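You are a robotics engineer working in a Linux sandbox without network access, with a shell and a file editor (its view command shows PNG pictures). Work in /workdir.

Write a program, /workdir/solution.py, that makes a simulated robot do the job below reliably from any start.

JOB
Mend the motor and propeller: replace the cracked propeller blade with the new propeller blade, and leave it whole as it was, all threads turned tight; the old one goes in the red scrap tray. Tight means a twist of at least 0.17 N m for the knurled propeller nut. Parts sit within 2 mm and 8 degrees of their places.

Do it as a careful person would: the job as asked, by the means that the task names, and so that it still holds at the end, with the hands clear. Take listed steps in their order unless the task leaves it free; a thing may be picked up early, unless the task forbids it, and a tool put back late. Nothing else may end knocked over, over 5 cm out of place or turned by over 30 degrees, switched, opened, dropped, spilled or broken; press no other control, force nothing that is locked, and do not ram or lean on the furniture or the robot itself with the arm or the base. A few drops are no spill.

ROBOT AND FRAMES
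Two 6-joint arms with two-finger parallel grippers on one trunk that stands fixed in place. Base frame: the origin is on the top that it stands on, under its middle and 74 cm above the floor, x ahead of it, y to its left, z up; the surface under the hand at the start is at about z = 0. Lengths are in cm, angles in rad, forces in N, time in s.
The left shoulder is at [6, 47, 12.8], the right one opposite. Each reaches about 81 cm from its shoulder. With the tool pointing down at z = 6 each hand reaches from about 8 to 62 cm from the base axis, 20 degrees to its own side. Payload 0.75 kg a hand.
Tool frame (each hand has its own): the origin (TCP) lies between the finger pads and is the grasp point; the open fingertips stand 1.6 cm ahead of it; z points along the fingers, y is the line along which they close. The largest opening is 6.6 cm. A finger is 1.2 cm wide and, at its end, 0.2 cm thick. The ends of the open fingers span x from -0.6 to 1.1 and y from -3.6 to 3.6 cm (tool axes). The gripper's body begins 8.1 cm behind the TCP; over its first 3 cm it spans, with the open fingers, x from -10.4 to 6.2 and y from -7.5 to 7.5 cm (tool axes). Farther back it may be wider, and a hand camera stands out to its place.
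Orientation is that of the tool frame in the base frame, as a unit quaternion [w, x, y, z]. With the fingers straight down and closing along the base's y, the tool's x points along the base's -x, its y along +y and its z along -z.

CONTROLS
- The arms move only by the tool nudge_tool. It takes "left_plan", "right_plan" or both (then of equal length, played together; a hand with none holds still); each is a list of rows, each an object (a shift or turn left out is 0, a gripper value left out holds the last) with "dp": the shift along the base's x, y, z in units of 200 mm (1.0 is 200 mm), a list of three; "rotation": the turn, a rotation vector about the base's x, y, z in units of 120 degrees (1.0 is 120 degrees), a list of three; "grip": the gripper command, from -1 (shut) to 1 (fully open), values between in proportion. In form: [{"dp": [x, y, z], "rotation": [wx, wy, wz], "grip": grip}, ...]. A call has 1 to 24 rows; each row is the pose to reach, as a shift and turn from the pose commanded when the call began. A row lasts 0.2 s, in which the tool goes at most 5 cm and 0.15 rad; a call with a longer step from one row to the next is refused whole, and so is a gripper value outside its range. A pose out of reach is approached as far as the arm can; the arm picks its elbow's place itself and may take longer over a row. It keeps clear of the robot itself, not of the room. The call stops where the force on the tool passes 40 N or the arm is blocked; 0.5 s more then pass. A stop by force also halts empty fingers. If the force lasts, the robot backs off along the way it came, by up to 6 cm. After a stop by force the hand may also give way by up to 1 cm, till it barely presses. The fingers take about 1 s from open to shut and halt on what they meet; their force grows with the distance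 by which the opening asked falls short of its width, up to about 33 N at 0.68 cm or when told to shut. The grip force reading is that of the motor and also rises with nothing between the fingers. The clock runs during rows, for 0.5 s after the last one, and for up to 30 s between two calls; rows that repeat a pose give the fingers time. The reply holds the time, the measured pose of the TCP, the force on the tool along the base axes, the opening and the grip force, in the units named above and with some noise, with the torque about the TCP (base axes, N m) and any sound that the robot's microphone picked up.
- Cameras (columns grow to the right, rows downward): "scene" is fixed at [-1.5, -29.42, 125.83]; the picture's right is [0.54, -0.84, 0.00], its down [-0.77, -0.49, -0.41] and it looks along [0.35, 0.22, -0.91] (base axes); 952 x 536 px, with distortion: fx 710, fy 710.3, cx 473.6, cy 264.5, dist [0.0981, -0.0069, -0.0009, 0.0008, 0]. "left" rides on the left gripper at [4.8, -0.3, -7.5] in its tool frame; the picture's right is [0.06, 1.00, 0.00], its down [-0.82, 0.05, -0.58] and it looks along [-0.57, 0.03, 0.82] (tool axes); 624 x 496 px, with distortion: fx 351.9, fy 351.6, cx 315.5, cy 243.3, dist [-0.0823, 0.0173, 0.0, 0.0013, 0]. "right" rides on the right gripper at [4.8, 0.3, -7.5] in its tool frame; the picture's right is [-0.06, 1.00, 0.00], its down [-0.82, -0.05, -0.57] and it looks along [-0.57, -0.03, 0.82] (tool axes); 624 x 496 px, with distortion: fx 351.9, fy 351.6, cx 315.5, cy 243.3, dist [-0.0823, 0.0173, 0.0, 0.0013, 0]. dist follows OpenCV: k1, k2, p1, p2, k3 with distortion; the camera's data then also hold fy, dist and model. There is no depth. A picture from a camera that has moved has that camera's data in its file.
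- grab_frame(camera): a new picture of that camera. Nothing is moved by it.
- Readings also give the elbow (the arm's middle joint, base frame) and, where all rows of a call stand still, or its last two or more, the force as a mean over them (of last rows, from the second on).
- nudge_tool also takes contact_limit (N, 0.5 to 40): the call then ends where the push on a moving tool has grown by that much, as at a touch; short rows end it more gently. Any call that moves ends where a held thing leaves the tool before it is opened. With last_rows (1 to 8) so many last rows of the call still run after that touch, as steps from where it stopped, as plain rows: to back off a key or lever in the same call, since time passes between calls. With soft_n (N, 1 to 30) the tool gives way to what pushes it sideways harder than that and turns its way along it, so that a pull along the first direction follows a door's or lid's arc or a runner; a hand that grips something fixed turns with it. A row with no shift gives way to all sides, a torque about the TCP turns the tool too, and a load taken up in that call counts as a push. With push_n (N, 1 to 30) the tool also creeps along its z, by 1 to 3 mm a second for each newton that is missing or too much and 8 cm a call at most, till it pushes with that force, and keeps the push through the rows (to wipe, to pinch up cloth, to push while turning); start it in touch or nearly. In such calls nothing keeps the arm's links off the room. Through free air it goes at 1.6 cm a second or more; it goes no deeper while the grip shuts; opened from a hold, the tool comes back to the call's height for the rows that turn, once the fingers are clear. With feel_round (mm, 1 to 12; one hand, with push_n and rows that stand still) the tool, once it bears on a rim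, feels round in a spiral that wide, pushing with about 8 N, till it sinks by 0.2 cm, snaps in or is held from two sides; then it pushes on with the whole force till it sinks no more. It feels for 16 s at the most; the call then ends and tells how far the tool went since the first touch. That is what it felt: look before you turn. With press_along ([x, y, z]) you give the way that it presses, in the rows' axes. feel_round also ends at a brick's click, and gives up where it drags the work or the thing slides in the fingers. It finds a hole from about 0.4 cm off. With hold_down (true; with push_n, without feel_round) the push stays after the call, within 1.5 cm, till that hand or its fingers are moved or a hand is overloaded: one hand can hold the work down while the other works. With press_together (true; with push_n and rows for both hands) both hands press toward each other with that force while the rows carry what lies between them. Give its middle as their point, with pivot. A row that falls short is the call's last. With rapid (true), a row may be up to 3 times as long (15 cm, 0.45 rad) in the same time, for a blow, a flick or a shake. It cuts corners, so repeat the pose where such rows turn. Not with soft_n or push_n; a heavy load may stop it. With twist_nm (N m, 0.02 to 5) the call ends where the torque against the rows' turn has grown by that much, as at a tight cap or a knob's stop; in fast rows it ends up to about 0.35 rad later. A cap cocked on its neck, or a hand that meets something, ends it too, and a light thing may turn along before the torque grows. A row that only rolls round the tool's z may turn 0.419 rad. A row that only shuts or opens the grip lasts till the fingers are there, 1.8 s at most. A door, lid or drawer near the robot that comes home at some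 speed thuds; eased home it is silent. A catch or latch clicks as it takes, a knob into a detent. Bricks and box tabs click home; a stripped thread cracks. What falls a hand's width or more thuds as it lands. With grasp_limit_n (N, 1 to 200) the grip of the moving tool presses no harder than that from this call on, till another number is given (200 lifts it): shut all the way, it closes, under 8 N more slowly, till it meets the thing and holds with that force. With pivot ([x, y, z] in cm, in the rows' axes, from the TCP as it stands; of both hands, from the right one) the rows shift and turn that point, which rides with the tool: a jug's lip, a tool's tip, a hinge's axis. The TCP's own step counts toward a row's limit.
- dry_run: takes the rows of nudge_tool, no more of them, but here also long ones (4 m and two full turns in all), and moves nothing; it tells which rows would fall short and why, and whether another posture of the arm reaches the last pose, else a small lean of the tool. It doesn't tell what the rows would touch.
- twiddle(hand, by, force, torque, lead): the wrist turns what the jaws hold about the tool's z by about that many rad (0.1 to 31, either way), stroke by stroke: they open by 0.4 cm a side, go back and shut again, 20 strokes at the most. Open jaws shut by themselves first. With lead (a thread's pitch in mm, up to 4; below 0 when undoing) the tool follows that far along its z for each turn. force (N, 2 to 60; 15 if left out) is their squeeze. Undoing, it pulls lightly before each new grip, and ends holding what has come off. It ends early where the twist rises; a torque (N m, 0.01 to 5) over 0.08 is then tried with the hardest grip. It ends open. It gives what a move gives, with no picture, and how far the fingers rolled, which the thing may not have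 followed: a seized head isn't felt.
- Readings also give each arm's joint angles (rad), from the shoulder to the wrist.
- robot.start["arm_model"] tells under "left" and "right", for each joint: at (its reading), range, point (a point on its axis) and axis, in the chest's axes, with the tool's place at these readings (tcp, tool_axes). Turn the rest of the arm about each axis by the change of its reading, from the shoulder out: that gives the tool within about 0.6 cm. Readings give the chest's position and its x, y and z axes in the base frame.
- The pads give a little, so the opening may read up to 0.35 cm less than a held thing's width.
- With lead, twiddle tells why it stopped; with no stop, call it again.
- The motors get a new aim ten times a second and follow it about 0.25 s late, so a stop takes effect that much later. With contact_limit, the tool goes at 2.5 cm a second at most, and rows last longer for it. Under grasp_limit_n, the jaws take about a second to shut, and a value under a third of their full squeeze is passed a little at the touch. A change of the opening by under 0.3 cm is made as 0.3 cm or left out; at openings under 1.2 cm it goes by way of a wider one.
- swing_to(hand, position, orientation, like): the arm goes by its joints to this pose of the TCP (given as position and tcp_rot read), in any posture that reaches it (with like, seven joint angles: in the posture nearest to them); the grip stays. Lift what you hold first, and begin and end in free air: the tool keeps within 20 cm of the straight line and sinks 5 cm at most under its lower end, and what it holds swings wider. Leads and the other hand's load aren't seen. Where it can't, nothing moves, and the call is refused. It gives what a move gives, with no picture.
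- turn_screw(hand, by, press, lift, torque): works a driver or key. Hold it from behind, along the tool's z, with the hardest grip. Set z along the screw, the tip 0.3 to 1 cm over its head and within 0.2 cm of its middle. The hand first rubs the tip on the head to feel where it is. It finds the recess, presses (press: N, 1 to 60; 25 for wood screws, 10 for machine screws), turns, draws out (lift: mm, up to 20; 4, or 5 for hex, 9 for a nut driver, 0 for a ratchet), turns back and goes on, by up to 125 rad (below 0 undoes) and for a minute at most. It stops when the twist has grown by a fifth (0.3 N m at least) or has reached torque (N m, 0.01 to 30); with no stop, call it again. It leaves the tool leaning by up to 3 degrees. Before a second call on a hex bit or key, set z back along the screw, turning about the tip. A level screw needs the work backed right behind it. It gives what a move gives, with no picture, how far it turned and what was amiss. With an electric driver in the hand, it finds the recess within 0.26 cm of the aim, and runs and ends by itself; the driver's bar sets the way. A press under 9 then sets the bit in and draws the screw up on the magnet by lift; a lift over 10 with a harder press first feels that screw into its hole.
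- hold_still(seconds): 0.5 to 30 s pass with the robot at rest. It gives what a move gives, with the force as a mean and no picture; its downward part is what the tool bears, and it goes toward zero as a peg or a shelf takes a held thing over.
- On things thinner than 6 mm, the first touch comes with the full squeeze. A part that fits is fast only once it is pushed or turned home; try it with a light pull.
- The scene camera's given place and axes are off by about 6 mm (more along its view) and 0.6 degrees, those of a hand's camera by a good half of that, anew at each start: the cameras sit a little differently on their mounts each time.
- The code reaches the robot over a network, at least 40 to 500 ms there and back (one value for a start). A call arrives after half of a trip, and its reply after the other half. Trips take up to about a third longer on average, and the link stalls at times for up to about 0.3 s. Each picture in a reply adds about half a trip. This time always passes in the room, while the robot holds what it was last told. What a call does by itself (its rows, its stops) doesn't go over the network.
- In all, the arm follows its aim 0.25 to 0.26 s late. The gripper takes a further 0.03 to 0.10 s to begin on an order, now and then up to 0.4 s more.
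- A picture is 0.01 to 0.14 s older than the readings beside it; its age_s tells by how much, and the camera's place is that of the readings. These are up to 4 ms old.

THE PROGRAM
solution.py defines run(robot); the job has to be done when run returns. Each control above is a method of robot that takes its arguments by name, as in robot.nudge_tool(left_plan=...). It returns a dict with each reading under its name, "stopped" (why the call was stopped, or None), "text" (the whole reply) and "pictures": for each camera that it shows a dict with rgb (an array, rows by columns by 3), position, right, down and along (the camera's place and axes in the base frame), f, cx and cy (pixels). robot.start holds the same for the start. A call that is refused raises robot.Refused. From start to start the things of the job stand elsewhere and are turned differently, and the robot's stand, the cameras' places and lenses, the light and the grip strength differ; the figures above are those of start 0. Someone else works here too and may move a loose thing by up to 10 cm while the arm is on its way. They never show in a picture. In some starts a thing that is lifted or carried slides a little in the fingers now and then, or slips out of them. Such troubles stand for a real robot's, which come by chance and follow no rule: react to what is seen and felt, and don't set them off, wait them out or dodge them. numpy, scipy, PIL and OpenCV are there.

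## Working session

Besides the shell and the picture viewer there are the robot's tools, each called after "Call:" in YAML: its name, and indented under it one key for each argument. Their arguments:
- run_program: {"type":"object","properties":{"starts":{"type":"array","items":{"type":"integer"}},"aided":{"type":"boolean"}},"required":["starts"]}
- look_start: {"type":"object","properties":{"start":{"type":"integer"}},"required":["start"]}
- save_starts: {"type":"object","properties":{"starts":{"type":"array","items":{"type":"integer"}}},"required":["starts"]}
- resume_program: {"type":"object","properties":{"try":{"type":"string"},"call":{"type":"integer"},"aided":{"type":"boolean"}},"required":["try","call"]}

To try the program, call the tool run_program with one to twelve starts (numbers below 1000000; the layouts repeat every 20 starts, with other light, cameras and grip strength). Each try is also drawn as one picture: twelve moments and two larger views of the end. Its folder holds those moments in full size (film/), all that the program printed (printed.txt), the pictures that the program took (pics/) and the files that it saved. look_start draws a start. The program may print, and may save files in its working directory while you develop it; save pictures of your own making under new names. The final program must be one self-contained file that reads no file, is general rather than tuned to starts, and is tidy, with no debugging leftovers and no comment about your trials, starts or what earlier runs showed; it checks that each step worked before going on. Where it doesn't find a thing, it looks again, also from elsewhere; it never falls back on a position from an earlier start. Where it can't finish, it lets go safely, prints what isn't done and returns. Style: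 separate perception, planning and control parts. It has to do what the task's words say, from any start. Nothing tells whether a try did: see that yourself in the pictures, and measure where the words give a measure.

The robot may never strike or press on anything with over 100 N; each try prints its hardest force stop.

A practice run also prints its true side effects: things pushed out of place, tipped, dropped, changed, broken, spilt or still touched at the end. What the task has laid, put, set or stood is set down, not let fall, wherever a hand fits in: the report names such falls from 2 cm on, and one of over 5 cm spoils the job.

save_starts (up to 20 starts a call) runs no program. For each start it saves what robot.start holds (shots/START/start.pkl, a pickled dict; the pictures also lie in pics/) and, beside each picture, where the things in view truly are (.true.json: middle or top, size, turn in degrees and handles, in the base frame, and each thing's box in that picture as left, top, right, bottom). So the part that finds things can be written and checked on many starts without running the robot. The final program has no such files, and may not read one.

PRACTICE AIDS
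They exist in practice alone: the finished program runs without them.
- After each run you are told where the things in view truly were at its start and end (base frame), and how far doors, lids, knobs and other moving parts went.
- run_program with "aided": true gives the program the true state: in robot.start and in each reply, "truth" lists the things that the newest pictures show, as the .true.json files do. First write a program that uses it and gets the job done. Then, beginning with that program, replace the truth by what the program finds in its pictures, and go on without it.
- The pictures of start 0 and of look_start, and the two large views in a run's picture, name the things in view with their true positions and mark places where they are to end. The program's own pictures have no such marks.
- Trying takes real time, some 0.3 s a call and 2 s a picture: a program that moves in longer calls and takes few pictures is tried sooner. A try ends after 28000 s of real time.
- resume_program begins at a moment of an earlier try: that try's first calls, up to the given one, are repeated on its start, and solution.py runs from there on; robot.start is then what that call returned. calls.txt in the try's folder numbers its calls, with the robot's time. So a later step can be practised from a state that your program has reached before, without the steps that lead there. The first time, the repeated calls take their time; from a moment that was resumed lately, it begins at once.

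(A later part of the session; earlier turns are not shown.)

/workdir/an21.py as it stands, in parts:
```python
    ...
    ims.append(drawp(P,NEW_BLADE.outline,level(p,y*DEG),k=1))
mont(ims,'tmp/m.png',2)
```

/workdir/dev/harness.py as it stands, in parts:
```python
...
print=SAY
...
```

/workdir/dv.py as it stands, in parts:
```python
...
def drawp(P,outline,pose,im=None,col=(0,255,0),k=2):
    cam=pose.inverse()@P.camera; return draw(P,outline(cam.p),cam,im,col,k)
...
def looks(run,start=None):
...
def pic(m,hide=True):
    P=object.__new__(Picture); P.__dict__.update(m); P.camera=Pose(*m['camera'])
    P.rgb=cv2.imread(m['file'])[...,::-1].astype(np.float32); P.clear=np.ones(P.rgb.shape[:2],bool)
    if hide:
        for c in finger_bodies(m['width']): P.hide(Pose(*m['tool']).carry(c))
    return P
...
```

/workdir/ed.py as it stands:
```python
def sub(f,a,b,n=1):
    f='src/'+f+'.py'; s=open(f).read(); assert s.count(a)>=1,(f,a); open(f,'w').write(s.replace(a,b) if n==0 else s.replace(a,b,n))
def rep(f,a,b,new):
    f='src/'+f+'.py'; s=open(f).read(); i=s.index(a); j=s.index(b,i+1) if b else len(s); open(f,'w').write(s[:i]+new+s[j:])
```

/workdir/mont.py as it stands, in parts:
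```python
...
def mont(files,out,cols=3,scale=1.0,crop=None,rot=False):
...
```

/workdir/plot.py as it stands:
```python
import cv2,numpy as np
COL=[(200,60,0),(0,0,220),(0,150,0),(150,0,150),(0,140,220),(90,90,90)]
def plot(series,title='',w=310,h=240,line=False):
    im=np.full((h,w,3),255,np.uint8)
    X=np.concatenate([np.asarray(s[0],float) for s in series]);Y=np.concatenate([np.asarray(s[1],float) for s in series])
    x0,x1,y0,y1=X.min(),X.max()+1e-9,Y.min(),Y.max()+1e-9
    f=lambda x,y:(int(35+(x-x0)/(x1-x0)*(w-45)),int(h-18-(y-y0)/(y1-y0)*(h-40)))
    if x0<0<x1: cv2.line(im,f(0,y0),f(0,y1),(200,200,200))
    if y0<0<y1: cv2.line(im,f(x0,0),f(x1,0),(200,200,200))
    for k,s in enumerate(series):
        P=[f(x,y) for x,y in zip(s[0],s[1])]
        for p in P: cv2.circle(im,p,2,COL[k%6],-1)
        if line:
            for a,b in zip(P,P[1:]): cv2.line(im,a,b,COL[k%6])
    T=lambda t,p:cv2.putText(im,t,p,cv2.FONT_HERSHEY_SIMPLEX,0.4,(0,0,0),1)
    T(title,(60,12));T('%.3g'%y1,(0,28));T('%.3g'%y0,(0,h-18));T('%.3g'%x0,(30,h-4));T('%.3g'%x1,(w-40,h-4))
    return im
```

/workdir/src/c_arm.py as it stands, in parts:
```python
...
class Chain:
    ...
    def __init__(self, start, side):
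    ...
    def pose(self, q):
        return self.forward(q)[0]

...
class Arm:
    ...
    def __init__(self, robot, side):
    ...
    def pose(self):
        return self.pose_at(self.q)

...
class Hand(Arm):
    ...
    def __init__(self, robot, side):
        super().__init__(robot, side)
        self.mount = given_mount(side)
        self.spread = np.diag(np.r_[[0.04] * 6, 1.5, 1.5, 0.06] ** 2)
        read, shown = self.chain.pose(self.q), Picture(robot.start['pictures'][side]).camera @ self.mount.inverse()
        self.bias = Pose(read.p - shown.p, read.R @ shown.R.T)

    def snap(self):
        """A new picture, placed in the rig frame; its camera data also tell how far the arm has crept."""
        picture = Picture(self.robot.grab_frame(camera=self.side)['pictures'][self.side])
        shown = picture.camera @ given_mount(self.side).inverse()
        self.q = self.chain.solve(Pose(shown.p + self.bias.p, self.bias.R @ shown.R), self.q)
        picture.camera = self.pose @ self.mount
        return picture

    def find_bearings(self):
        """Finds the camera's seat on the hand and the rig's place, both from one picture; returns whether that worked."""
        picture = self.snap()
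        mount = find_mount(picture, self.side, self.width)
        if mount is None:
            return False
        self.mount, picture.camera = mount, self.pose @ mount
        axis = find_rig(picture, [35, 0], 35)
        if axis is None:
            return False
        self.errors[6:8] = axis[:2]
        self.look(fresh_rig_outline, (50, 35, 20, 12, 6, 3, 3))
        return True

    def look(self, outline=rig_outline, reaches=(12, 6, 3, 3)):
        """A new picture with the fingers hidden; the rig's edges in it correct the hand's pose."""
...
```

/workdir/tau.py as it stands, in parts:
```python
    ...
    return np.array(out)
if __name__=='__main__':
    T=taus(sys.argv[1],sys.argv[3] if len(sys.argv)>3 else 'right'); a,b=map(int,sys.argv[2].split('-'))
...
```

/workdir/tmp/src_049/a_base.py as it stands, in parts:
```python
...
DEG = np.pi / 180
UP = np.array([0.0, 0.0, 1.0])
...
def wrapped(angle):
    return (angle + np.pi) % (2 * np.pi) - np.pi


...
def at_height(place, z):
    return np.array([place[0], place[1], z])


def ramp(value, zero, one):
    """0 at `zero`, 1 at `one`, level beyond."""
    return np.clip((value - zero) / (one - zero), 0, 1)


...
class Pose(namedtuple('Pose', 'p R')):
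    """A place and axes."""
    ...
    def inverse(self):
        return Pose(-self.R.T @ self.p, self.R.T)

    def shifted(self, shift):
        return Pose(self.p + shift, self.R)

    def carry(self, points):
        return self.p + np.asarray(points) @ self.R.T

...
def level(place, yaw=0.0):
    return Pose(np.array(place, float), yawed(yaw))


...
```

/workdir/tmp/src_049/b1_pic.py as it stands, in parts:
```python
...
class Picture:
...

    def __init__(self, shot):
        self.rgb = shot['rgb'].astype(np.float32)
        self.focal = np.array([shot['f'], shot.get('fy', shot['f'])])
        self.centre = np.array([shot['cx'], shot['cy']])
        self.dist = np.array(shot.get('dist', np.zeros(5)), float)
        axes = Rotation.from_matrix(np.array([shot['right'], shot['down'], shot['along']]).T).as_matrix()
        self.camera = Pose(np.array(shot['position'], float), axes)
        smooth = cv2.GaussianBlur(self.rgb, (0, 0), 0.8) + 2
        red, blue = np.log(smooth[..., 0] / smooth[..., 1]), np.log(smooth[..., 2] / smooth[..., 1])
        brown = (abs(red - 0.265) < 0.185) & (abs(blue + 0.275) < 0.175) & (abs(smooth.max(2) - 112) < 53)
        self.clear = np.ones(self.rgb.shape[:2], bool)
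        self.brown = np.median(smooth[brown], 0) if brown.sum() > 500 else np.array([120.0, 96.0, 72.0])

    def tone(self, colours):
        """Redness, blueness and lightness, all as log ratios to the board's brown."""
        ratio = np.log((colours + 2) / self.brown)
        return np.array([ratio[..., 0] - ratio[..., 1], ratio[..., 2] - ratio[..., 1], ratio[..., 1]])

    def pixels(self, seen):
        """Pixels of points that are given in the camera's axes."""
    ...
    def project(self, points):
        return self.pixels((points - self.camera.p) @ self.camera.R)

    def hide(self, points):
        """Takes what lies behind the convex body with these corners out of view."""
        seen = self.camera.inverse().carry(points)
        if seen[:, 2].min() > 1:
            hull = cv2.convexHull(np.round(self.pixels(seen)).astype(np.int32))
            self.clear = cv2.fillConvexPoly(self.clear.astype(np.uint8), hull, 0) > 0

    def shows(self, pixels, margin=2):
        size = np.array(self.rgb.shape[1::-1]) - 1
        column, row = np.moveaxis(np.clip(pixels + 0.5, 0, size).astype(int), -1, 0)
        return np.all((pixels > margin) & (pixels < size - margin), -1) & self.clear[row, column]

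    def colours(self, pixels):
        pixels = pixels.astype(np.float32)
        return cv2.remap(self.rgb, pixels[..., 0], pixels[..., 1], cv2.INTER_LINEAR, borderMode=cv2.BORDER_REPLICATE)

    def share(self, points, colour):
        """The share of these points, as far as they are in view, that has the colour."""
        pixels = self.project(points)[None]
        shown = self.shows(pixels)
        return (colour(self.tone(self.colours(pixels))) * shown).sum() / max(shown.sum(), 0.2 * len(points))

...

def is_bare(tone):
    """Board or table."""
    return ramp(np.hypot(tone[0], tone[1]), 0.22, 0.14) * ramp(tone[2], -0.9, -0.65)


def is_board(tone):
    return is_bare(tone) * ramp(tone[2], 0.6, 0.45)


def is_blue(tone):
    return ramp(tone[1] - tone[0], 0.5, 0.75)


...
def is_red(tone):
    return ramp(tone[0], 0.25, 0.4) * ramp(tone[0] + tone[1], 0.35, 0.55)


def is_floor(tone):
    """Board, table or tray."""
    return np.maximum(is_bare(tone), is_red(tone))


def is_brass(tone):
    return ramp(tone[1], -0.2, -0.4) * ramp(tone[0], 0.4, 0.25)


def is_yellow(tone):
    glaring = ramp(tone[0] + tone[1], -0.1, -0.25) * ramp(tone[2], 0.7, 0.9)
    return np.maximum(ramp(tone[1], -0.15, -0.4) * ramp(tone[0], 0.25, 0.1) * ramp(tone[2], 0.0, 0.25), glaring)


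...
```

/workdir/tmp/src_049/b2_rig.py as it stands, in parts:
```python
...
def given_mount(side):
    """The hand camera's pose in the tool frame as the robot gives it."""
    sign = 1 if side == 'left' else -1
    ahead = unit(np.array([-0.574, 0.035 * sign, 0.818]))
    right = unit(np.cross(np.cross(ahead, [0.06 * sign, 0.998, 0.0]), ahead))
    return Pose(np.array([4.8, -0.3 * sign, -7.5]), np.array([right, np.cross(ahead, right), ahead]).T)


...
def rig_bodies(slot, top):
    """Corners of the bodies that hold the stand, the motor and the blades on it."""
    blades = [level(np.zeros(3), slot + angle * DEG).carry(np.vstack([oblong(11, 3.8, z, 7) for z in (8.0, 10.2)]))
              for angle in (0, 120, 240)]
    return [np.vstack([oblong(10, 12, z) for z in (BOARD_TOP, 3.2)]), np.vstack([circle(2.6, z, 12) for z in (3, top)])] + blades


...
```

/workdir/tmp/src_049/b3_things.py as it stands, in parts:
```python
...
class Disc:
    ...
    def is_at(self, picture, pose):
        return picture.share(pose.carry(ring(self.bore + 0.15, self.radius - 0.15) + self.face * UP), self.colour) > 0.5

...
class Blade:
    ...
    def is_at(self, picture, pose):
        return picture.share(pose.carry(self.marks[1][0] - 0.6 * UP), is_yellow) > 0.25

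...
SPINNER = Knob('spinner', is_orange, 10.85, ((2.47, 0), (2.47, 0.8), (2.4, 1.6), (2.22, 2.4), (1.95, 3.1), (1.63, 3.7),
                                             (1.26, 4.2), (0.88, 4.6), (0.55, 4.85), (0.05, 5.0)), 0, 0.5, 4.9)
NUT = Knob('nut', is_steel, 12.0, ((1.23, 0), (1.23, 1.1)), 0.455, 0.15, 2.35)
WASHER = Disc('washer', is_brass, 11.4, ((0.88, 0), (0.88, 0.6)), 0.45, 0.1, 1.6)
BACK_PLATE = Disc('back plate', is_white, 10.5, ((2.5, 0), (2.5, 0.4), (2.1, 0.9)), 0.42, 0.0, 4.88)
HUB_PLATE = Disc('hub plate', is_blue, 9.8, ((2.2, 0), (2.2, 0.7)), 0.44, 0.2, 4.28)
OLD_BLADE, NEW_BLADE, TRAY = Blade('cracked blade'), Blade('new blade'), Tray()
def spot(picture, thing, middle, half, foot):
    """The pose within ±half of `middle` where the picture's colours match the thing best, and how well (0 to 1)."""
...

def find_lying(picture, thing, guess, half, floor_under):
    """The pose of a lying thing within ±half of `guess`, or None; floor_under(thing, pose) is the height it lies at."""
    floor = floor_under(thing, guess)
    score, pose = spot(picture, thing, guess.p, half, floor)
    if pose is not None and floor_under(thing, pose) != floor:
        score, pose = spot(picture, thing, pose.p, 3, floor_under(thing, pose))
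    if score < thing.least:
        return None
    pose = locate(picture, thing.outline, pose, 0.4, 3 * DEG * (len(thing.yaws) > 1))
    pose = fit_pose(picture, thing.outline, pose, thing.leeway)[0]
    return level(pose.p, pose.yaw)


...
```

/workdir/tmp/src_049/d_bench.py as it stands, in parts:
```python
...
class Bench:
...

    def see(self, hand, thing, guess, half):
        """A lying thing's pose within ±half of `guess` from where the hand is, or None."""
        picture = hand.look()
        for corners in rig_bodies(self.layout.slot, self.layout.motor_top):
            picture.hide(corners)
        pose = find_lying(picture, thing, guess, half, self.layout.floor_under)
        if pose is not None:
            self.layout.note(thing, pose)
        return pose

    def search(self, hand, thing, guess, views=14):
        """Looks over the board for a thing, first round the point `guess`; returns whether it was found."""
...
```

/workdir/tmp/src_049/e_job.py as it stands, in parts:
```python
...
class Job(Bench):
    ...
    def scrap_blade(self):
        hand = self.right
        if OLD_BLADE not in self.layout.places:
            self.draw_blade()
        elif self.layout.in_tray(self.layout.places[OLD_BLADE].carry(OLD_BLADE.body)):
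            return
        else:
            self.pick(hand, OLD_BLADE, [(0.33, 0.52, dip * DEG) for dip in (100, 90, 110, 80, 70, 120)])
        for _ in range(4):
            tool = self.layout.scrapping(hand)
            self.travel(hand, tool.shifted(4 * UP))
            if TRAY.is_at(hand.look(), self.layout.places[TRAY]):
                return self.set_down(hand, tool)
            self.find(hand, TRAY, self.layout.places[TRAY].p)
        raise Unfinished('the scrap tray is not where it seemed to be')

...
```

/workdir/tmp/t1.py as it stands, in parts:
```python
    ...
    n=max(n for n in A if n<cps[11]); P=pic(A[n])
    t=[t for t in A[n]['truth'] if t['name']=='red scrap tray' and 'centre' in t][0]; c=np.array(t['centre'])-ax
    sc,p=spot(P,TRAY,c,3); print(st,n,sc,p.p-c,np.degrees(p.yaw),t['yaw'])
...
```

```bash
cd /workdir && cat > an25.py <<'E'
exec(open('dv.py').read())
g=np.stack(np.meshgrid(np.arange(-12,20.5,.5),np.arange(-27,27.5,.5),[1.2]),-1).reshape(-1,3); g=g[(abs(g[:,0])>7)|(abs(g[:,1])>8)]
for st in (22,23,29,31,33):
  A=looks('049',st)
  for side in ('right','left'):
    rows=[]
    for n,m in A.items():
        if m['side']!=side: continue
        P=pic(m); seen=P.camera.inverse().carry(g); px=P.pixels(seen)[None]; sh=P.shows(px)[0]&(seen[:,2]>2)
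        c=np.median(P.colours(px)[0][sh],0) if sh.sum()>50 else np.full(3,np.nan)
        f=lambda c:[c[1],np.log(c[0]/c[1]),np.log(c[2]/c[1])]
        rows.append([n,sh.sum(),*f(P.brown),*f(c)])
    rows=np.array(rows); print(st,side,'first',rows[0,2:]); print(np.nanpercentile(rows[:,1:],[0,10,50,90,100],axis=0))
E
python3 an25.py
```

```text
22 right first [83.89  0.24 -0.26 79.66  0.28 -0.27]
[[ 354.     75.24    0.23   -0.27   25.38   -0.04   -0.48]
 [ 654.2    80.44    0.23   -0.27   34.94    0.2    -0.28]
 [2263.     89.34    0.24   -0.26   74.04    0.28   -0.25]
 [3325.2    99.05    0.24   -0.25   87.23    0.41   -0.12]
 [4874.    108.74    0.25   -0.24   91.83    0.66    0.01]]
22 left first [94.57  0.26 -0.37 92.5   0.29 -0.39]
[[1418.     80.01    0.12   -0.39   22.8    -0.03   -0.62]
 [1628.6    83.14    0.14   -0.38   27.7     0.07   -0.47]
 [3048.    101.49    0.19   -0.34   80.3     0.29   -0.4 ]
 [3508.2   109.63    0.27   -0.33   88.53    0.71   -0.2 ]
 [3741.    110.46    0.28   -0.33   92.5     1.1    -0.1 ]]
23 right first [102.94   0.29  -0.38 105.     0.33  -0.39]
[[ 302.     70.33    0.12   -0.39   30.87    0.1    -0.66]
 [ 325.     79.44    0.14   -0.39   38.58    0.15   -0.42]
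 [2086.     95.3     0.27   -0.37   80.3     0.29   -0.38]
 [3858.    113.4     0.29   -0.19  113.36    0.45   -0.23]
 [3885.    117.85    0.3    -0.17  118.97    0.83   -0.16]]
23 left first [111.32   0.26  -0.36 120.63   0.29  -0.39]
[[1535.     87.03    0.14   -0.4    39.3    -0.04   -0.46]
 [1785.     88.16    0.14   -0.4    42.      0.11   -0.44]
 [2463.     95.75    0.26   -0.37   97.37    0.29   -0.39]
 [3341.    115.16    0.28   -0.31  115.73    0.69   -0.32]
 [3814.    115.75    0.28   -0.31  120.63    0.74   -0.06]]
29 right first [86.19  0.22 -0.23 84.39  0.27 -0.23]
[[ 254.     74.78    0.21   -0.26   35.22    0.01   -0.44]
 [ 579.8    82.16    0.22   -0.24   55.43    0.22   -0.27]
 [2105.     89.45    0.22   -0.23   79.79    0.27   -0.24]
 [3307.4    99.77    0.23   -0.23   94.89    0.42   -0.1 ]
 [4374.    104.08    0.23   -0.22  100.97    0.78   -0.02]]
29 left first [84.41  0.27 -0.32 82.68  0.28 -0.34]
[[1275.     73.01    0.16   -0.34   22.34   -0.04   -0.48]
 [1655.4    84.93    0.17   -0.33   29.25    0.05   -0.41]
 [3044.     96.81    0.25   -0.3    82.68    0.29   -0.33]
 [3563.2   105.5     0.28   -0.29   87.62    0.79   -0.13]
 [3815.    108.78    0.28   -0.29   94.56    1.35   -0.01]]
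31 right first [94.83  0.25 -0.31 95.06  0.28 -0.31]
[[ 367.     83.78    0.24   -0.32   35.67    0.15   -0.55]
 [1188.     93.      0.24   -0.32   43.38    0.21   -0.32]
 [2147.     99.44    0.25   -0.31   89.21    0.28   -0.29]
 [3123.    108.04    0.25   -0.3    99.94    0.39   -0.18]
 [3308.    110.18    0.26   -0.3   110.5     0.52   -0.16]]
31 left first [95.17  0.24 -0.31 95.89  0.26 -0.33]
[[1361.     75.78    0.14   -0.34   25.98   -0.09   -0.43]
 [1473.     89.57    0.14   -0.33   34.35    0.14   -0.41]
 [2415.     97.12    0.24   -0.31   71.33    0.27   -0.33]
 [3207.    106.65    0.26   -0.3    96.75    0.94   -0.27]
 [3720.    108.46    0.26   -0.3   107.64    1.16   -0.03]]
33 right first [92.09  0.24 -0.34 89.58  0.3  -0.32]
[[ 315.     71.63    0.13   -0.41   37.      0.04   -0.39]
 [ 903.4    81.59    0.23   -0.36   48.42    0.16   -0.36]
 [2128.5    92.89    0.25   -0.34   90.22    0.28   -0.33]
 [3065.1   104.01    0.25   -0.32  101.16    0.38   -0.24]
 [5002.    114.96    0.25   -0.27  114.34    0.56   -0.12]]
33 left first [95.35  0.26 -0.33 94.37  0.3  -0.34]
[[1411.     79.67    0.12   -0.35   24.17   -0.06   -0.42]
 [1671.6    88.53    0.12   -0.34   27.44    0.02   -0.34]
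 [3096.    101.6     0.23   -0.31   79.06    0.29   -0.32]
 [3549.2   111.13    0.27   -0.29  100.67    0.92   -0.1 ]
 [3783.    112.65    0.27   -0.29  111.98    1.41   -0.02]]
```

```bash
cd /workdir && python3 - <<'E'
from ed import *
rep('b1_pic','''    def __init__(self, shot):''','''    def tone(self''','''    def __init__(self, shot, brown=None):
        self.rgb = shot['rgb'].astype(np.float32)
        self.focal = np.array([shot['f'], shot.get('fy', shot['f'])])
        self.centre = np.array([shot['cx'], shot['cy']])
        self.dist = np.array(shot.get('dist', np.zeros(5)), float)
        axes = Rotation.from_matrix(np.array([shot['right'], shot['down'], shot['along']]).T).as_matrix()
        self.camera = Pose(np.array(shot['position'], float), axes)
        self.clear = np.ones(self.rgb.shape[:2], bool)
        self.balance(brown)

    def balance(self, known):
        """Finds the board's brown; where the camera has shown it before, only its brightness is taken anew."""
        self.brown = np.array([120.0, 92.0, 69.0]) if known is None else known
        smooth = cv2.GaussianBlur(self.rgb, (0, 0), 0.8)
        red, blue, light = self.tone(smooth)
        board = (np.hypot(red, blue) < (0.2 if known is None else 0.07)) & (abs(light) < 0.4)
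        if board.sum() > 2000:
            self.brown = np.median(smooth[board] + 2, 0) if known is None else known * np.exp(np.median(light[board]))

''')
sub('c_arm','''        self.mount = given_mount(side)
''','''        self.mount = given_mount(side)
        self.brown = None               # the board's colour in this camera
''')
sub('c_arm','''['pictures'][self.side])
''','''['pictures'][self.side], self.brown)
''')
sub('c_arm','''        self.errors[6:8] = axis[:2]
''','''        self.errors[6:8], self.brown = axis[:2], picture.brown
''')
rep('d_bench','''    def see(self''','''        pose = find_lying''','''    def look_past(self, hand):
        """A picture in which the motor and what the hand carries are hidden."""
        picture = hand.look()
        for corners in rig_bodies(self.layout.slot, self.layout.motor_top):
            picture.hide(corners)
        if hand.thing:
            picture.hide(hand.pose.carry(hand.load))
        return picture

    def see(self, hand, thing, guess, half):
        """A lying thing's pose within ±half of `guess` from where the hand is, or None."""
''')
sub('d_bench','find_lying(picture, thing','find_lying(self.look_past(hand), thing')
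sub('e_job','TRAY.is_at(hand.look(),','TRAY.is_at(self.look_past(hand),')
E
cat > an26.py <<'E'
exec(open('dv.py').read())
import re
TH={t.name:t for t in (SPINNER,NUT,WASHER,BACK_PLATE,HUB_PLATE,OLD_BLADE,NEW_BLADE,TRAY)}
def repic(A,n,cache={}):
    m=A[n]; key=(m['dir'],m['side'])
    if key not in cache:
        P=pic(next(x for x in A.values() if x['side']==m['side'])); P.balance(None); cache[key]=P.brown
    P=pic(m); P.balance(cache[key]); return P
if __name__=='__main__':
  res={}
  for d in sorted(glob.glob('runs/049_start*')):
    st=int(d.split('start')[1]); A=looks('049',st); last={}
    for l in open(d+'/log.txt'):
        m=re.match(r'\s+(\d+) see ([a-z ]+) (\d+) (.*)',l)
        if not m: continue
        n,t,half=int(m[1]),TH[m[2]],int(m[3])
        if m[4]!='None': last[t]=np.array(eval(re.search(r'\[.*\]',m[4])[0]))
        elif half>3 or t not in last: continue
        p=last[t]; sc=[]
        for P in (pic(A[n]),repic(A,n)): sc.append(float(spot(P,t,p,1,p[2]-t.origin)[0]))
        res.setdefault(t.name,[]).append((round(sc[1],2),round(sc[0],2),st,n))
  for k,v in res.items(): print(k,len(v),'median',np.median([x[:2] for x in v],0),'worst new',sorted(v)[:5],'worst old',sorted(v,key=lambda x:x[1])[:3])
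E
time python3 an26.py
```

```text
scrap tray 23 median [0.94 0.94] worst new [(0.84, 0.84, 31, 331), (0.85, 0.85, 31, 323), (0.85, 0.85, 31, 327), (0.85, 0.85, 31, 335), (0.86, 0.86, 22, 296)] worst old [(0.84, 0.84, 31, 331), (0.85, 0.85, 31, 323), (0.85, 0.85, 31, 327)]
new blade 105 median [0.9 0.9] worst new [(0.0, 0.0, 23, 312), (0.0, 0.0, 32, 301), (0.49, 0.68, 32, 305), (0.67, 0.73, 22, 16), (0.71, 0.76, 27, 18)] worst old [(0.0, 0.0, 23, 312), (0.0, 0.0, 32, 301), (0.93, 0.01, 23, 320)]
hub plate 20 median [0.89 0.91] worst new [(0.53, 0.64, 33, 378), (0.64, 0.76, 33, 376), (0.75, 0.76, 22, 370), (0.79, 0.81, 30, 400), (0.84, 0.89, 28, 361)] worst old [(0.53, 0.64, 33, 378), (0.75, 0.76, 22, 370), (0.64, 0.76, 33, 376)]
back plate 20 median [0.91 0.92] worst new [(0.76, 0.9, 33, 425), (0.81, 0.92, 33, 423), (0.87, 0.88, 22, 418), (0.88, 0.89, 27, 436), (0.88, 0.89, 30, 457)] worst old [(0.87, 0.88, 22, 418), (0.88, 0.89, 27, 436), (0.89, 0.89, 29, 428)]
washer 20 median [0.98 0.98] worst new [(0.87, 0.97, 33, 465), (0.93, 0.94, 22, 460), (0.95, 0.98, 33, 463), (0.97, 0.97, 30, 500), (0.97, 0.98, 22, 458)] worst old [(0.93, 0.94, 22, 460), (0.97, 0.97, 30, 500), (0.87, 0.97, 33, 465)]
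nut 20 median [0.76 0.85] worst new [(0.58, 0.63, 22, 521), (0.62, 0.65, 22, 519), (0.63, 0.69, 30, 555), (0.65, 0.77, 28, 518), (0.7, 0.83, 27, 527)] worst old [(0.58, 0.63, 22, 521), (0.62, 0.65, 22, 519), (0.63, 0.69, 30, 555)]
spinner 20 median [0.93 0.94] worst new [(0.83, 0.82, 29, 659), (0.88, 0.88, 22, 632), (0.88, 0.9, 27, 653), (0.9, 0.9, 29, 657), (0.9, 0.91, 34, 623)] worst old [(0.83, 0.82, 29, 659), (0.88, 0.88, 22, 632), (0.88, 0.9, 27, 653)]
real	3m3.833s
user	3m2.954s
sys	0m0.884s
```

```bash
cd /workdir && cat > an27.py <<'E'
import an26
from an26 import *
ims=[]
for st,n,t in ((22,521,NUT),(28,518,NUT),(33,378,HUB_PLATE),(32,305,NEW_BLADE),(33,425,BACK_PLATE),(22,16,NEW_BLADE)):
    A=looks('049',st); l=[x for x in open(A[n]['dir']+'/log.txt') if x.strip().startswith(f'{n} see')][0]; p=np.array(eval(re.search(r'\[.*\]',l)[0]))
    for P in (pic(A[n]),repic(A,n)):
        s,pose=spot(P,t,p,1,p[2]-t.origin); o=''
        for pts,col in t.marks:
            w=pose.carry(pts)+(t.face-t.origin)*UP; px=P.project(w)[None]; sh=P.shows(px); tn=P.tone(P.colours(px))
            o+=f' | {col.__name__} {P.share(w,col):.2f} {np.percentile(tn[:,sh],[20,50,80],axis=1).T.astype(float).round(2).tolist()}'
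        print(st,n,P.brown,round(float(s),2),o)
    im=cv2.resize(P.rgb[...,::-1].astype(np.uint8),None,fx=.8,fy=.8); cv2.putText(im,f'{st} {n}',(4,14),0,.5,(0,255,0)); ims.append(im)
mont(ims,'tmp/m.png',3)
E
python3 an27.py
```

```text
22 521 [118.28  93.89  73.63] 0.63  | is_steel 1.00 [[-0.2, -0.19, -0.17], [0.13, 0.16, 0.19], [0.06, 0.32, 0.43]] | is_floor 0.64 [[0.0, 0.03, 0.05], [-0.09, -0.05, -0.03], [-0.93, -0.62, -0.4]] | <lambda> 1.00 [[0.06, 0.1, 0.11], [-0.22, -0.19, -0.12], [-1.49, -1.18, -1.11]]
22 521 [127.45 100.3   77.36] 0.58  | is_steel 1.00 [[-0.21, -0.19, -0.18], [0.15, 0.18, 0.21], [-0.01, 0.25, 0.37]] | is_floor 0.58 [[-0.0, 0.02, 0.05], [-0.07, -0.03, -0.01], [-1.0, -0.69, -0.47]] | <lambda> 1.00 [[0.05, 0.09, 0.1], [-0.21, -0.18, -0.1], [-1.56, -1.24, -1.18]]
28 518 [120.2   99.74  75.02] 0.77  | is_steel 1.00 [[-0.2, -0.19, -0.18], [0.15, 0.19, 0.22], [0.25, 0.49, 0.69]] | is_floor 0.78 [[0.01, 0.02, 0.03], [-0.07, -0.04, -0.03], [-0.77, -0.43, -0.28]] | <lambda> 1.00 [[0.03, 0.06, 0.08], [-0.22, -0.19, -0.1], [-1.53, -1.5, -0.93]]
28 518 [134.99 112.02  84.09] 0.65  | is_steel 1.00 [[-0.2, -0.19, -0.18], [0.16, 0.19, 0.22], [0.14, 0.38, 0.58]] | is_floor 0.65 [[0.01, 0.02, 0.03], [-0.06, -0.04, -0.02], [-0.89, -0.55, -0.4]] | <lambda> 1.00 [[0.03, 0.06, 0.08], [-0.22, -0.19, -0.09], [-1.65, -1.62, -1.04]]
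33 378 [129.45 102.32  72.12] 0.64  | is_blue 1.00 [[-0.55, -0.53, -0.49], [0.73, 0.77, 0.79], [-0.41, -0.21, -0.04]] | is_floor 0.66 [[-0.0, 0.01, 0.03], [-0.04, -0.0, 0.03], [-0.88, -0.64, -0.17]] | <lambda> 1.00 [[-0.04, -0.01, 0.0], [0.03, 0.05, 0.07], [-0.98, -0.95, -0.88]]
33 378 [142.59 112.51  80.  ] 0.53  | is_blue 1.00 [[-0.55, -0.53, -0.49], [0.73, 0.76, 0.78], [-0.5, -0.31, -0.13]] | is_floor 0.54 [[-0.0, 0.01, 0.03], [-0.05, -0.01, 0.02], [-0.97, -0.74, -0.27]] | <lambda> 1.00 [[-0.05, -0.02, 0.0], [0.02, 0.04, 0.06], [-1.07, -1.04, -0.97]]
32 305 [93.25 78.42 65.15] 0.68  | is_grey 0.92 [[-0.15, -0.15, -0.14], [0.17, 0.18, 0.19], [0.39, 0.47, 0.56]] | is_yellow 1.00 [[-0.17, -0.17, -0.15], [-0.58, -0.44, -0.36], [1.16, 1.18, 1.19]] | is_floor 0.72 [[-0.17, -0.15, -0.05], [-0.11, -0.08, -0.02], [1.06, 1.16, 1.18]]
32 305 [183.63 147.4  115.86] 0.49  | is_grey 0.74 [[-0.19, -0.19, -0.13], [0.02, 0.23, 0.23], [-0.4, -0.21, 0.26]] | is_yellow 0.86 [[-0.22, -0.22, -0.18], [-0.61, -0.61, -0.38], [0.52, 0.55, 0.55]] | is_floor 0.67 [[-0.18, -0.15, -0.14], [-0.05, -0.03, 0.03], [0.47, 0.48, 0.52]]
33 425 [109.69  85.63  60.22] 0.9  | is_white 0.90 [[-0.21, -0.21, -0.2], [0.23, 0.24, 0.25], [0.68, 0.81, 0.95]] | is_floor 0.98 [[-0.0, 0.01, 0.02], [-0.05, -0.01, 0.01], [-0.59, -0.31, 0.11]] | <lambda> 1.00 [[-0.02, -0.01, -0.0], [0.03, 0.03, 0.07], [-0.7, -0.67, -0.64]]
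33 425 [127.52 100.61  71.55] 0.76  | is_white 0.89 [[-0.2, -0.2, -0.19], [0.22, 0.23, 0.24], [0.51, 0.65, 0.79]] | is_floor 0.85 [[0.01, 0.02, 0.03], [-0.06, -0.02, -0.0], [-0.75, -0.47, -0.05]] | <lambda> 1.00 [[-0.01, 0.0, 0.01], [0.01, 0.02, 0.05], [-0.86, -0.83, -0.81]]
22 16 [115.47  87.58  59.28] 0.73  | is_grey 0.79 [[-0.17, -0.14, -0.1], [0.03, 0.16, 0.2], [-1.14, -0.87, -0.71]] | is_yellow 1.00 [[-0.06, -0.05, -0.05], [-1.39, -1.28, -1.25], [0.72, 0.73, 0.74]] | is_floor 0.94 [[-0.01, 0.01, 0.03], [-0.08, -0.02, -0.0], [-0.52, -0.15, 0.03]]
22 16 [122.54  94.32  64.93] 0.67  | is_grey 0.75 [[-0.16, -0.13, -0.08], [0.01, 0.14, 0.19], [-1.22, -0.94, -0.78]] | is_yellow 1.00 [[-0.05, -0.04, -0.04], [-1.4, -1.3, -1.27], [0.64, 0.65, 0.67]] | is_floor 0.92 [[0.01, 0.02, 0.04], [-0.1, -0.04, -0.02], [-0.59, -0.23, -0.04]]
```

View /workdir/tmp/m.png

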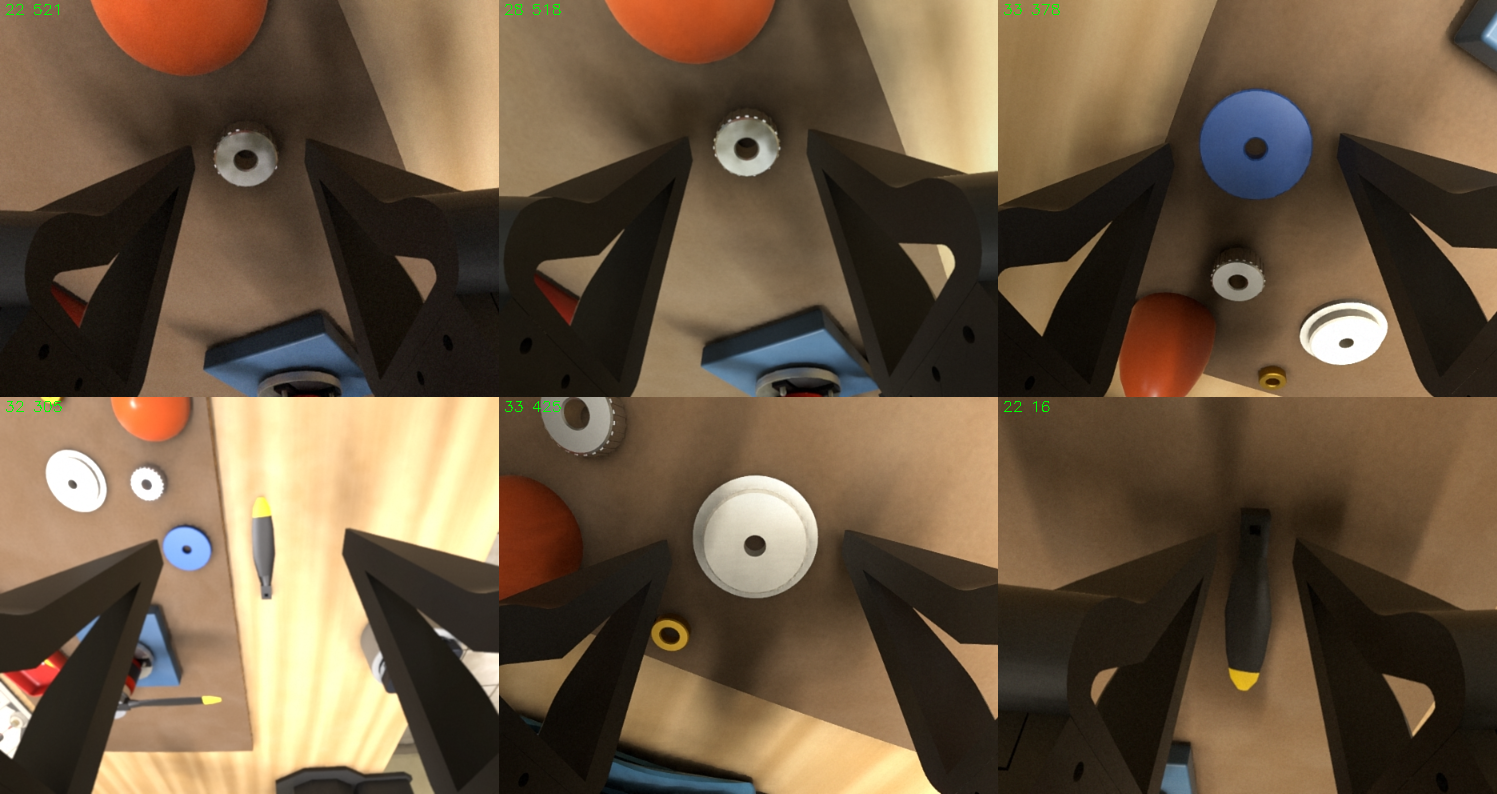

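```bash
cd /workdir && for d in runs/049_start*; do echo "== $d"; grep -E "None|UNSETTLED|Trying|STOP|HEARD|ANCHOR|TEXT" $d/log.txt | grep -v "twist\|torque\|HEARD [0-9]* \(pop\|snap\)" | cut -c1-130 | head -12; done; sed -n '/^\[12\]/,/^\[14\]/p' runs/049_start32/log.txt | cut -c1-220;  sed -n '/^\[2\]/,/^\[3\]/p' runs/049_start30/log.txt | cut -c1-200
```

```text
== runs/049_start22
   369 UNSETTLED [-0.06 -0.1  -0.31] [1. 2. 4.]
== runs/049_start23
   283 UNSETTLED [0.17 0.1  0.33] [ 3.8  3.5 -0.1]
   312 see new blade 3 None
   320 see new blade 3 None
   328 see new blade 3 None
   336 see new blade 3 None
   344 see new blade 3 None
   354 see new blade 1 None
   356 see new blade 3 None
   366 see new blade 1 None
== runs/049_start27
   543 UNSETTLED [0.07 0.05 0.29] [3.3 6.5 3.1]
   652 UNSETTLED [-0.05 -0.11 -0.39] [ 1.1 -0.8  4.2]
   654 UNSETTLED [-0.09 -0.06 -0.3 ] [0.  0.4 3.4]
== runs/049_start28
   421 UNSETTLED [0.18 0.05 0.29] [4.9 5.4 1.7]
   531 UNSETTLED [0.02 0.14 0.26] [5.1 8.4 3.2]
   636 UNSETTLED [-0.03 -0.1  -0.31] [-0.1  0.8  3.4]
== runs/049_start29
   296 UNSETTLED [0.19 0.08 0.27] [5.3 7.5 0.6]
   483 UNSETTLED [0.17 0.12 0.25] [0.9 2.4 1.3]
== runs/049_start30
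  STOP 28 stopped in row 1 (left hand): the held thing left the tool; the commanded pose i
Trying again: a part has slipped out of the fingers.
   68 UNSETTLED [0.01 0.18 0.3 ] [ -2.5 -10.6  -2.1]
   362 UNSETTLED [0.14 0.12 0.26] [3.8 3.8 1.7]
   512 UNSETTLED [0.03 0.15 0.27] [4.4 5.4 3.2]
== runs/049_start31
   43 UNSETTLED [ 0.02 -0.26  0.26] [ 0.8 -2.3 -0.8]
   145 UNSETTLED [-0.15 -0.02 -0.27] [-2.3 -4.1 -4.7]
   302 UNSETTLED [0.1  0.15 0.25] [2.1 1.  3. ]
== runs/049_start32
   42 UNSETTLED [ 0.09  0.   -0.31] [ 5.9 17.  -0.1]
   301 see new blade 3 None
   527 UNSETTLED [0.19 0.09 0.3 ] [4.4 6.3 3.4]
== runs/049_start33
   46 UNSETTLED [ 0.03 -0.08 -0.39] [ 2.5  5.8 -2.1]
   290 see scrap tray 20 None
   297 see scrap tray 20 None
   304 see scrap tray 20 None
   479 UNSETTLED [0.06 0.16 0.25] [2.6 3.2 2.8]
== runs/049_start34
   622 UNSETTLED [-0.1  -0.12 -0.38] [ 0.8 -0.3  2.9]
== runs/049_start35
   389 UNSETTLED [0.12 0.16 0.23] [4.4 5.7 2.2]
   480 UNSETTLED [0.07 0.17 0.26] [3.7 5.  2.7]
== runs/049_start36
   538 UNSETTLED [0.15 0.11 0.27] [2.9 5.4 2.1]
[12] let go of the hub #288 t418 p38
   290 bear 0 [ 1.2  0.2 -1.8]
[13] fit the new blade #298 t439 p38
   301 see new blade 3 None
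   305 see new blade 20 (array([-16.3 ,  -6.23,   0.88]), -89)
   309 see new blade 3 (array([-16.22,  -6.07,   0.88]), -89)
   311 see new blade 1 (array([-16.22,  -5.95,   0.88]), -89)
   314 ease False err [-0.02  0.03  1.08] push 6.59 pinch [-16.24  -6.53   0.34]
   314 floor [0.01 0.05 0.31]
   316 grip r 0.99
   320 hub [-0.05  0.07  9.8 ] -60.89
   323 hub [-0.05  0.06  9.8 ] -60.79
   332 ease True err [ 0.    0.06 -0.11] push 2.11 thing [ 0.6  -1.08 10.2 ]
   336 grip r 0.0
   343 ease False err [0.06 0.   0.14] push 5.52 pinch [ 0.65 -1.13  9.89]
   T  | or bell [-0.1  0.1  8.8] y30 t0 | rey hub [-0.1  0.1  9.2] y-61 t0 | blade [ 2.9 -5.3  9.1] y-61 t4 | blade [3.  5.4 9. ] y60 t5 | blade [-6.2  0.2  9. ] y178 t5 | d blade [13.6 -1.6  1.9] y112 t5
[14] put on the hub plate #346 t509 p45
[2] bring the new blade within reach of the right hand #7 t4 p5
   10 see new blade 20 (array([ 8.58, 22.64,  2.07]), -91)
   14 see new blade 3 (array([ 8.68, 22.97,  2.08]), -90)
   16 see new blade 1 (array([ 8.72, 22.84,  2.06]), -90)
   20 ease False err [0.   0.05 0.86] push 4.24 pinch [ 8.71 22.57  1.21]
   20 floor [ 0.   -0.01 -0.01]
   26 grip l 1.01
  STOP 28 stopped in row 1 (left hand): the held thing left the tool; the commanded pose i
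Trying again: a part has slipped out of the fingers.
   32 see new blade 20 (array([ 8.38, 23.25,  2.07]), -90)
   36 see new blade 3 (array([ 8.4 , 23.45,  2.08]), -90)
   38 see new blade 1 (array([ 8.41, 23.47,  2.07]), -90)
   42 ease False err [-0.02  0.14  0.91] push 7.15 pinch [ 8.38 23.3   1.26]
   42 floor [-0.    0.01  0.03]
   46 grip l 1.01
   58 ease False err [-0.11  0.06  1.46] push 5.33 thing [-10.61   8.08   2.02]
   66 see new blade 3 (array([-11.18,   7.79,   2.09]), 44)
   68 UNSETTLED [0.01 0.18 0.3 ] [ -2.5 -10.6  -2.1]
   69 see new blade 1 (array([-10.72,   7.92,   2.08]), 44)
   72 ease False err [ 0.08 -0.05  0.95] push 4.3 pinch [-10.41   8.09   1.32]
   72 floor [-0.02 -0.02  0.07]
   80 grip r 1.01
   90 ease False err [-0.06 -0.21  1.51] push 4.66 thing [-17.07 -13.23   0.87]
   T  | or bell [0.  0.  8.8] y-90 t0 | rey hub [0.  0.  9.2] y180 t0 | blade [-17.5 -17.6   0.3] y-89 t5 | blade [ 3.1 -5.3  9.3] y-60 t1 | d blade [-6.1  0.   9.3] y-180 t1
[3] turn the cracked blade away from the left hand #92 t154 p15
```

```bash
cd /workdir && python3 - <<'E'
from ed import *
rep('b1_pic','def is_bare(tone):','def is_blue','''def is_board(tone):
    return ramp(np.hypot(tone[0], tone[1]), 0.22, 0.14) * ramp(tone[2], -0.9, -0.65) * ramp(tone[2], 0.6, 0.45)


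''')
rep('b1_pic','def is_floor(tone):','def is_brass','''def is_floor(tone):
    """Board, table or tray, in shade or in glare."""
    brown = ramp(np.hypot(tone[0], tone[1]), 0.22, 0.14) * ramp(tone[2], -1.5, -1.2)
    glaring = ramp(np.hypot(tone[0] + 0.15, tone[1]), 0.22, 0.14) * ramp(tone[2], 0.3, 0.45)
    return np.maximum.reduce([brown, glaring, is_red(tone)])


''')
sub('b1_pic','''    glaring = ramp(tone[0] + tone[1], -0.1, -0.25) * ramp(tone[2], 0.7, 0.9)
''','''    glaring = ramp(tone[0] + tone[1], -0.18, -0.3) * ramp(tone[2], 0.3, 0.45)
''')
E
grep -n is_bare src/*.py; cat > an28.py <<'E'
from an26 import *
# whole-view search: best score and where
for run,st,ns,t in (('048',5,[372],NEW_BLADE),('049',32,[305],NEW_BLADE),('049',23,[312,316,354],NEW_BLADE),('049',22,[16],NEW_BLADE),('049',33,[378],HUB_PLATE),('049',22,[521],NUT)):
    A=looks(run,st)
    for n in ns:
        P=repic(A,n); T=Pose(*A[n]['tool']); print(st,n,P.brown,[ (round(float(s),2),p.p,round(np.degrees(p.yaw))) for s,p in (spot(P,t,T.p,20,f) for f in (0,1.2))])
B=looks('049',31)
for n in (321,325,329,333):
    P=repic(B,n); m=B[n]; P.hide((Pose(*m['tool'])@Pose(*m['held'])).carry(OLD_BLADE.body)); pose=level([12.4,-19,1.2],90*DEG)
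    print([[round(P.share(pose.shifted(np.array(d)).carry(pts),col),2) for pts,col in TRAY.marks] for d in ([0,0,0],[1,0,0],[2,0,0],[0,2,0],[0,-2,0],[0,-4,0])])
E
python3 an28.py
```

```text
5 372 [129.48  97.21  68.5 ] [(0.99, array([-8.07, -6.37,  0.87]), -28), (0.87, array([-9.57, -5.62,  2.07]), -28)]
32 305 [183.63 147.4  115.86] [(0.97, array([-16.22,  -5.85,   0.87]), -88), (0.98, array([-16.22,  -6.1 ,   2.07]), -92)]
23 312 [165.88 124.2   84.43] [(0.92, array([-17.  , -13.55,   0.87]), -92), (0.87, array([-17.25, -12.05,   2.07]), -88)]
23 316 [152.71 114.34  77.73] [(0.95, array([-16.8 , -13.06,   0.87]), -88), (0.93, array([-16.55, -13.56,   2.07]), -92)]
23 354 [150.41 112.62  76.56] [(0.86, array([-16.38, -13.16,   0.87]), -92), (0.88, array([-16.63, -11.41,   2.07]), -88)]
22 16 [122.54  94.32  64.93] [(0.75, array([ 8.97, 22.11,  0.87]), -88), (0.71, array([ 8.97, 22.86,  2.07]), -92)]
33 378 [142.59 112.51  80.  ] [(0.95, array([ -9.39, -12.72,   0.  ]), 0), (0.93, array([ -9.62, -12.49,   1.2 ]), 0)]
22 521 [127.45 100.3   77.36] [(0.92, array([ -6.94, -17.88,   0.  ]), 0), (0.95, array([ -7.42, -18.52,   1.2 ]), 0)]
[[np.float64(0.75), np.float64(1.0)], [np.float64(0.63), np.float64(0.9)], [np.float64(0.47), np.float64(0.85)], [np.float64(0.4), np.float64(0.78)], [np.float64(0.54), np.float64(0.89)], [np.float64(0.74), np.float64(0.96)]]
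[[np.float64(0.77), np.float64(1.0)], [np.float64(0.62), np.float64(0.92)], [np.float64(0.44), np.float64(0.81)], [np.float64(0.45), np.float64(0.77)], [np.float64(0.54), np.float64(0.88)], [np.float64(0.7), np.float64(0.9)]]
[[np.float64(0.77), np.float64(1.0)], [np.float64(0.63), np.float64(0.92)], [np.float64(0.45), np.float64(0.81)], [np.float64(0.46), np.float64(0.78)], [np.float64(0.56), np.float64(0.91)], [np.float64(0.7), np.float64(0.91)]]
[[np.float64(0.72), np.float64(1.0)], [np.float64(0.64), np.float64(0.92)], [np.float64(0.48), np.float64(0.89)], [np.float64(0.35), np.float64(0.78)], [np.float64(0.5), np.float64(0.89)], [np.float64(0.68), np.float64(0.96)]]
```

```bash
cd /workdir && cat > an29.py <<'E'
from an26 import *
ims=[]
for d in sorted(glob.glob('runs/049_start*')):
    st=int(d.split('start')[1]); A=looks('049',st); ax=np.array([33,-6.5 if int(st)%20 in(1,3,11,18) else -1.5,0])
    ns=[n for n,m in A.items() if m['thing']=='cracked blade' and m['side']=='right' and np.linalg.norm(m['tool'][0][:2])>5]
    for n in ns[:1] if st!=33 else ns:
        m=A[n]; P=repic(A,n); T=Pose(*m['tool']); P.hide((T@Pose(*m['held'])).carry(OLD_BLADE.body))
        for c in rig_bodies(-61*DEG,13.1): P.hide(c)
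        t=[t for t in m['truth'] if t['name']=='red scrap tray' and 'centre' in t]
        if not t: print(st,n,'no truth'); continue
        t=t[0]; true=level(at_height(np.array(t['centre'])-ax,1.2),t['yaw']*DEG)
        s,p=spot(P,TRAY,true.p,12,1.2); f=find_lying(P,TRAY,true,12,lambda *a:1.2)
        print(st,n,round(float(s),2),true.inverse().carry(p.p),f and (true.inverse().carry(f.p),round(np.degrees(wrapped(2*(f.yaw-true.yaw))/2))))
        im=P.rgb[...,::-1].astype(np.uint8); im[~P.clear]//=2; im=drawp(P,TRAY.outline,true,np.ascontiguousarray(im),k=1); cv2.putText(im,f'{st} {n}',(4,14),0,.5,(0,255,0)); ims.append(cv2.resize(im,None,fx=.5,fy=.5))
mont(ims,'tmp/m.png',5)
E
python3 an29.py
```

```text
22 294 0.67 [-0.25  0.    0.  ] (array([ 0.1 ,  0.1 , -0.05]), 0)
23 289 0.64 [0.5 0.  0. ] (array([ 0.04,  0.02, -0.05]), 0)
27 302 0.62 [-0.73  0.3   0.  ] (array([ 0.02, -0.16, -0.04]), 0)
28 284 0.65 [ 0.25 -0.25  0.  ] (array([-0.  ,  0.01, -0.05]), 0)
29 302 0.63 [0.   0.25 0.  ] (array([ 0.18, -0.02, -0.05]), 0)
30 316 0.65 [0.5 0.  0. ] (array([ 0.08, -0.02, -0.06]), 0)
31 321 0.65 [ 0.   -1.25  0.  ] (array([-0.19, -1.35, -0.  ]), 13)
32 280 0.65 [-0.13 -0.48  0.  ] (array([ 0.04, -0.1 ,  0.02]), 0)
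33 287 0.66 [-0.1  -0.34  0.  ] (array([-0.12,  0.07, -0.03]), 0)
33 292 no truth
33 294 0.63 [-0.32 -0.46  0.  ] (array([-0.26, -0.01, -0.03]), 0)
33 299 no truth
33 301 0.64 [-0.22 -0.12  0.  ] (array([-0.05,  0.05, -0.05]), 0)
33 307 no truth
33 309 0.62 [ 0.12 -0.22  0.  ] (array([-0.27, -0.01, -0.03]), 0)
33 311 0.66 [-0.32 -0.46  0.  ] (array([-0.25, -0.02, -0.03]), 0)
34 292 0.65 [ 0.25 -0.25  0.  ] (array([ 0.16, -0.01, -0.03]), 0)
35 283 0.62 [-0.5  -0.03  0.  ] (array([ 0.2 ,  0.07, -0.06]), 0)
36 283 0.65 [0.5  0.25 0.  ] (array([ 0.16,  0.05, -0.05]), 0)
```

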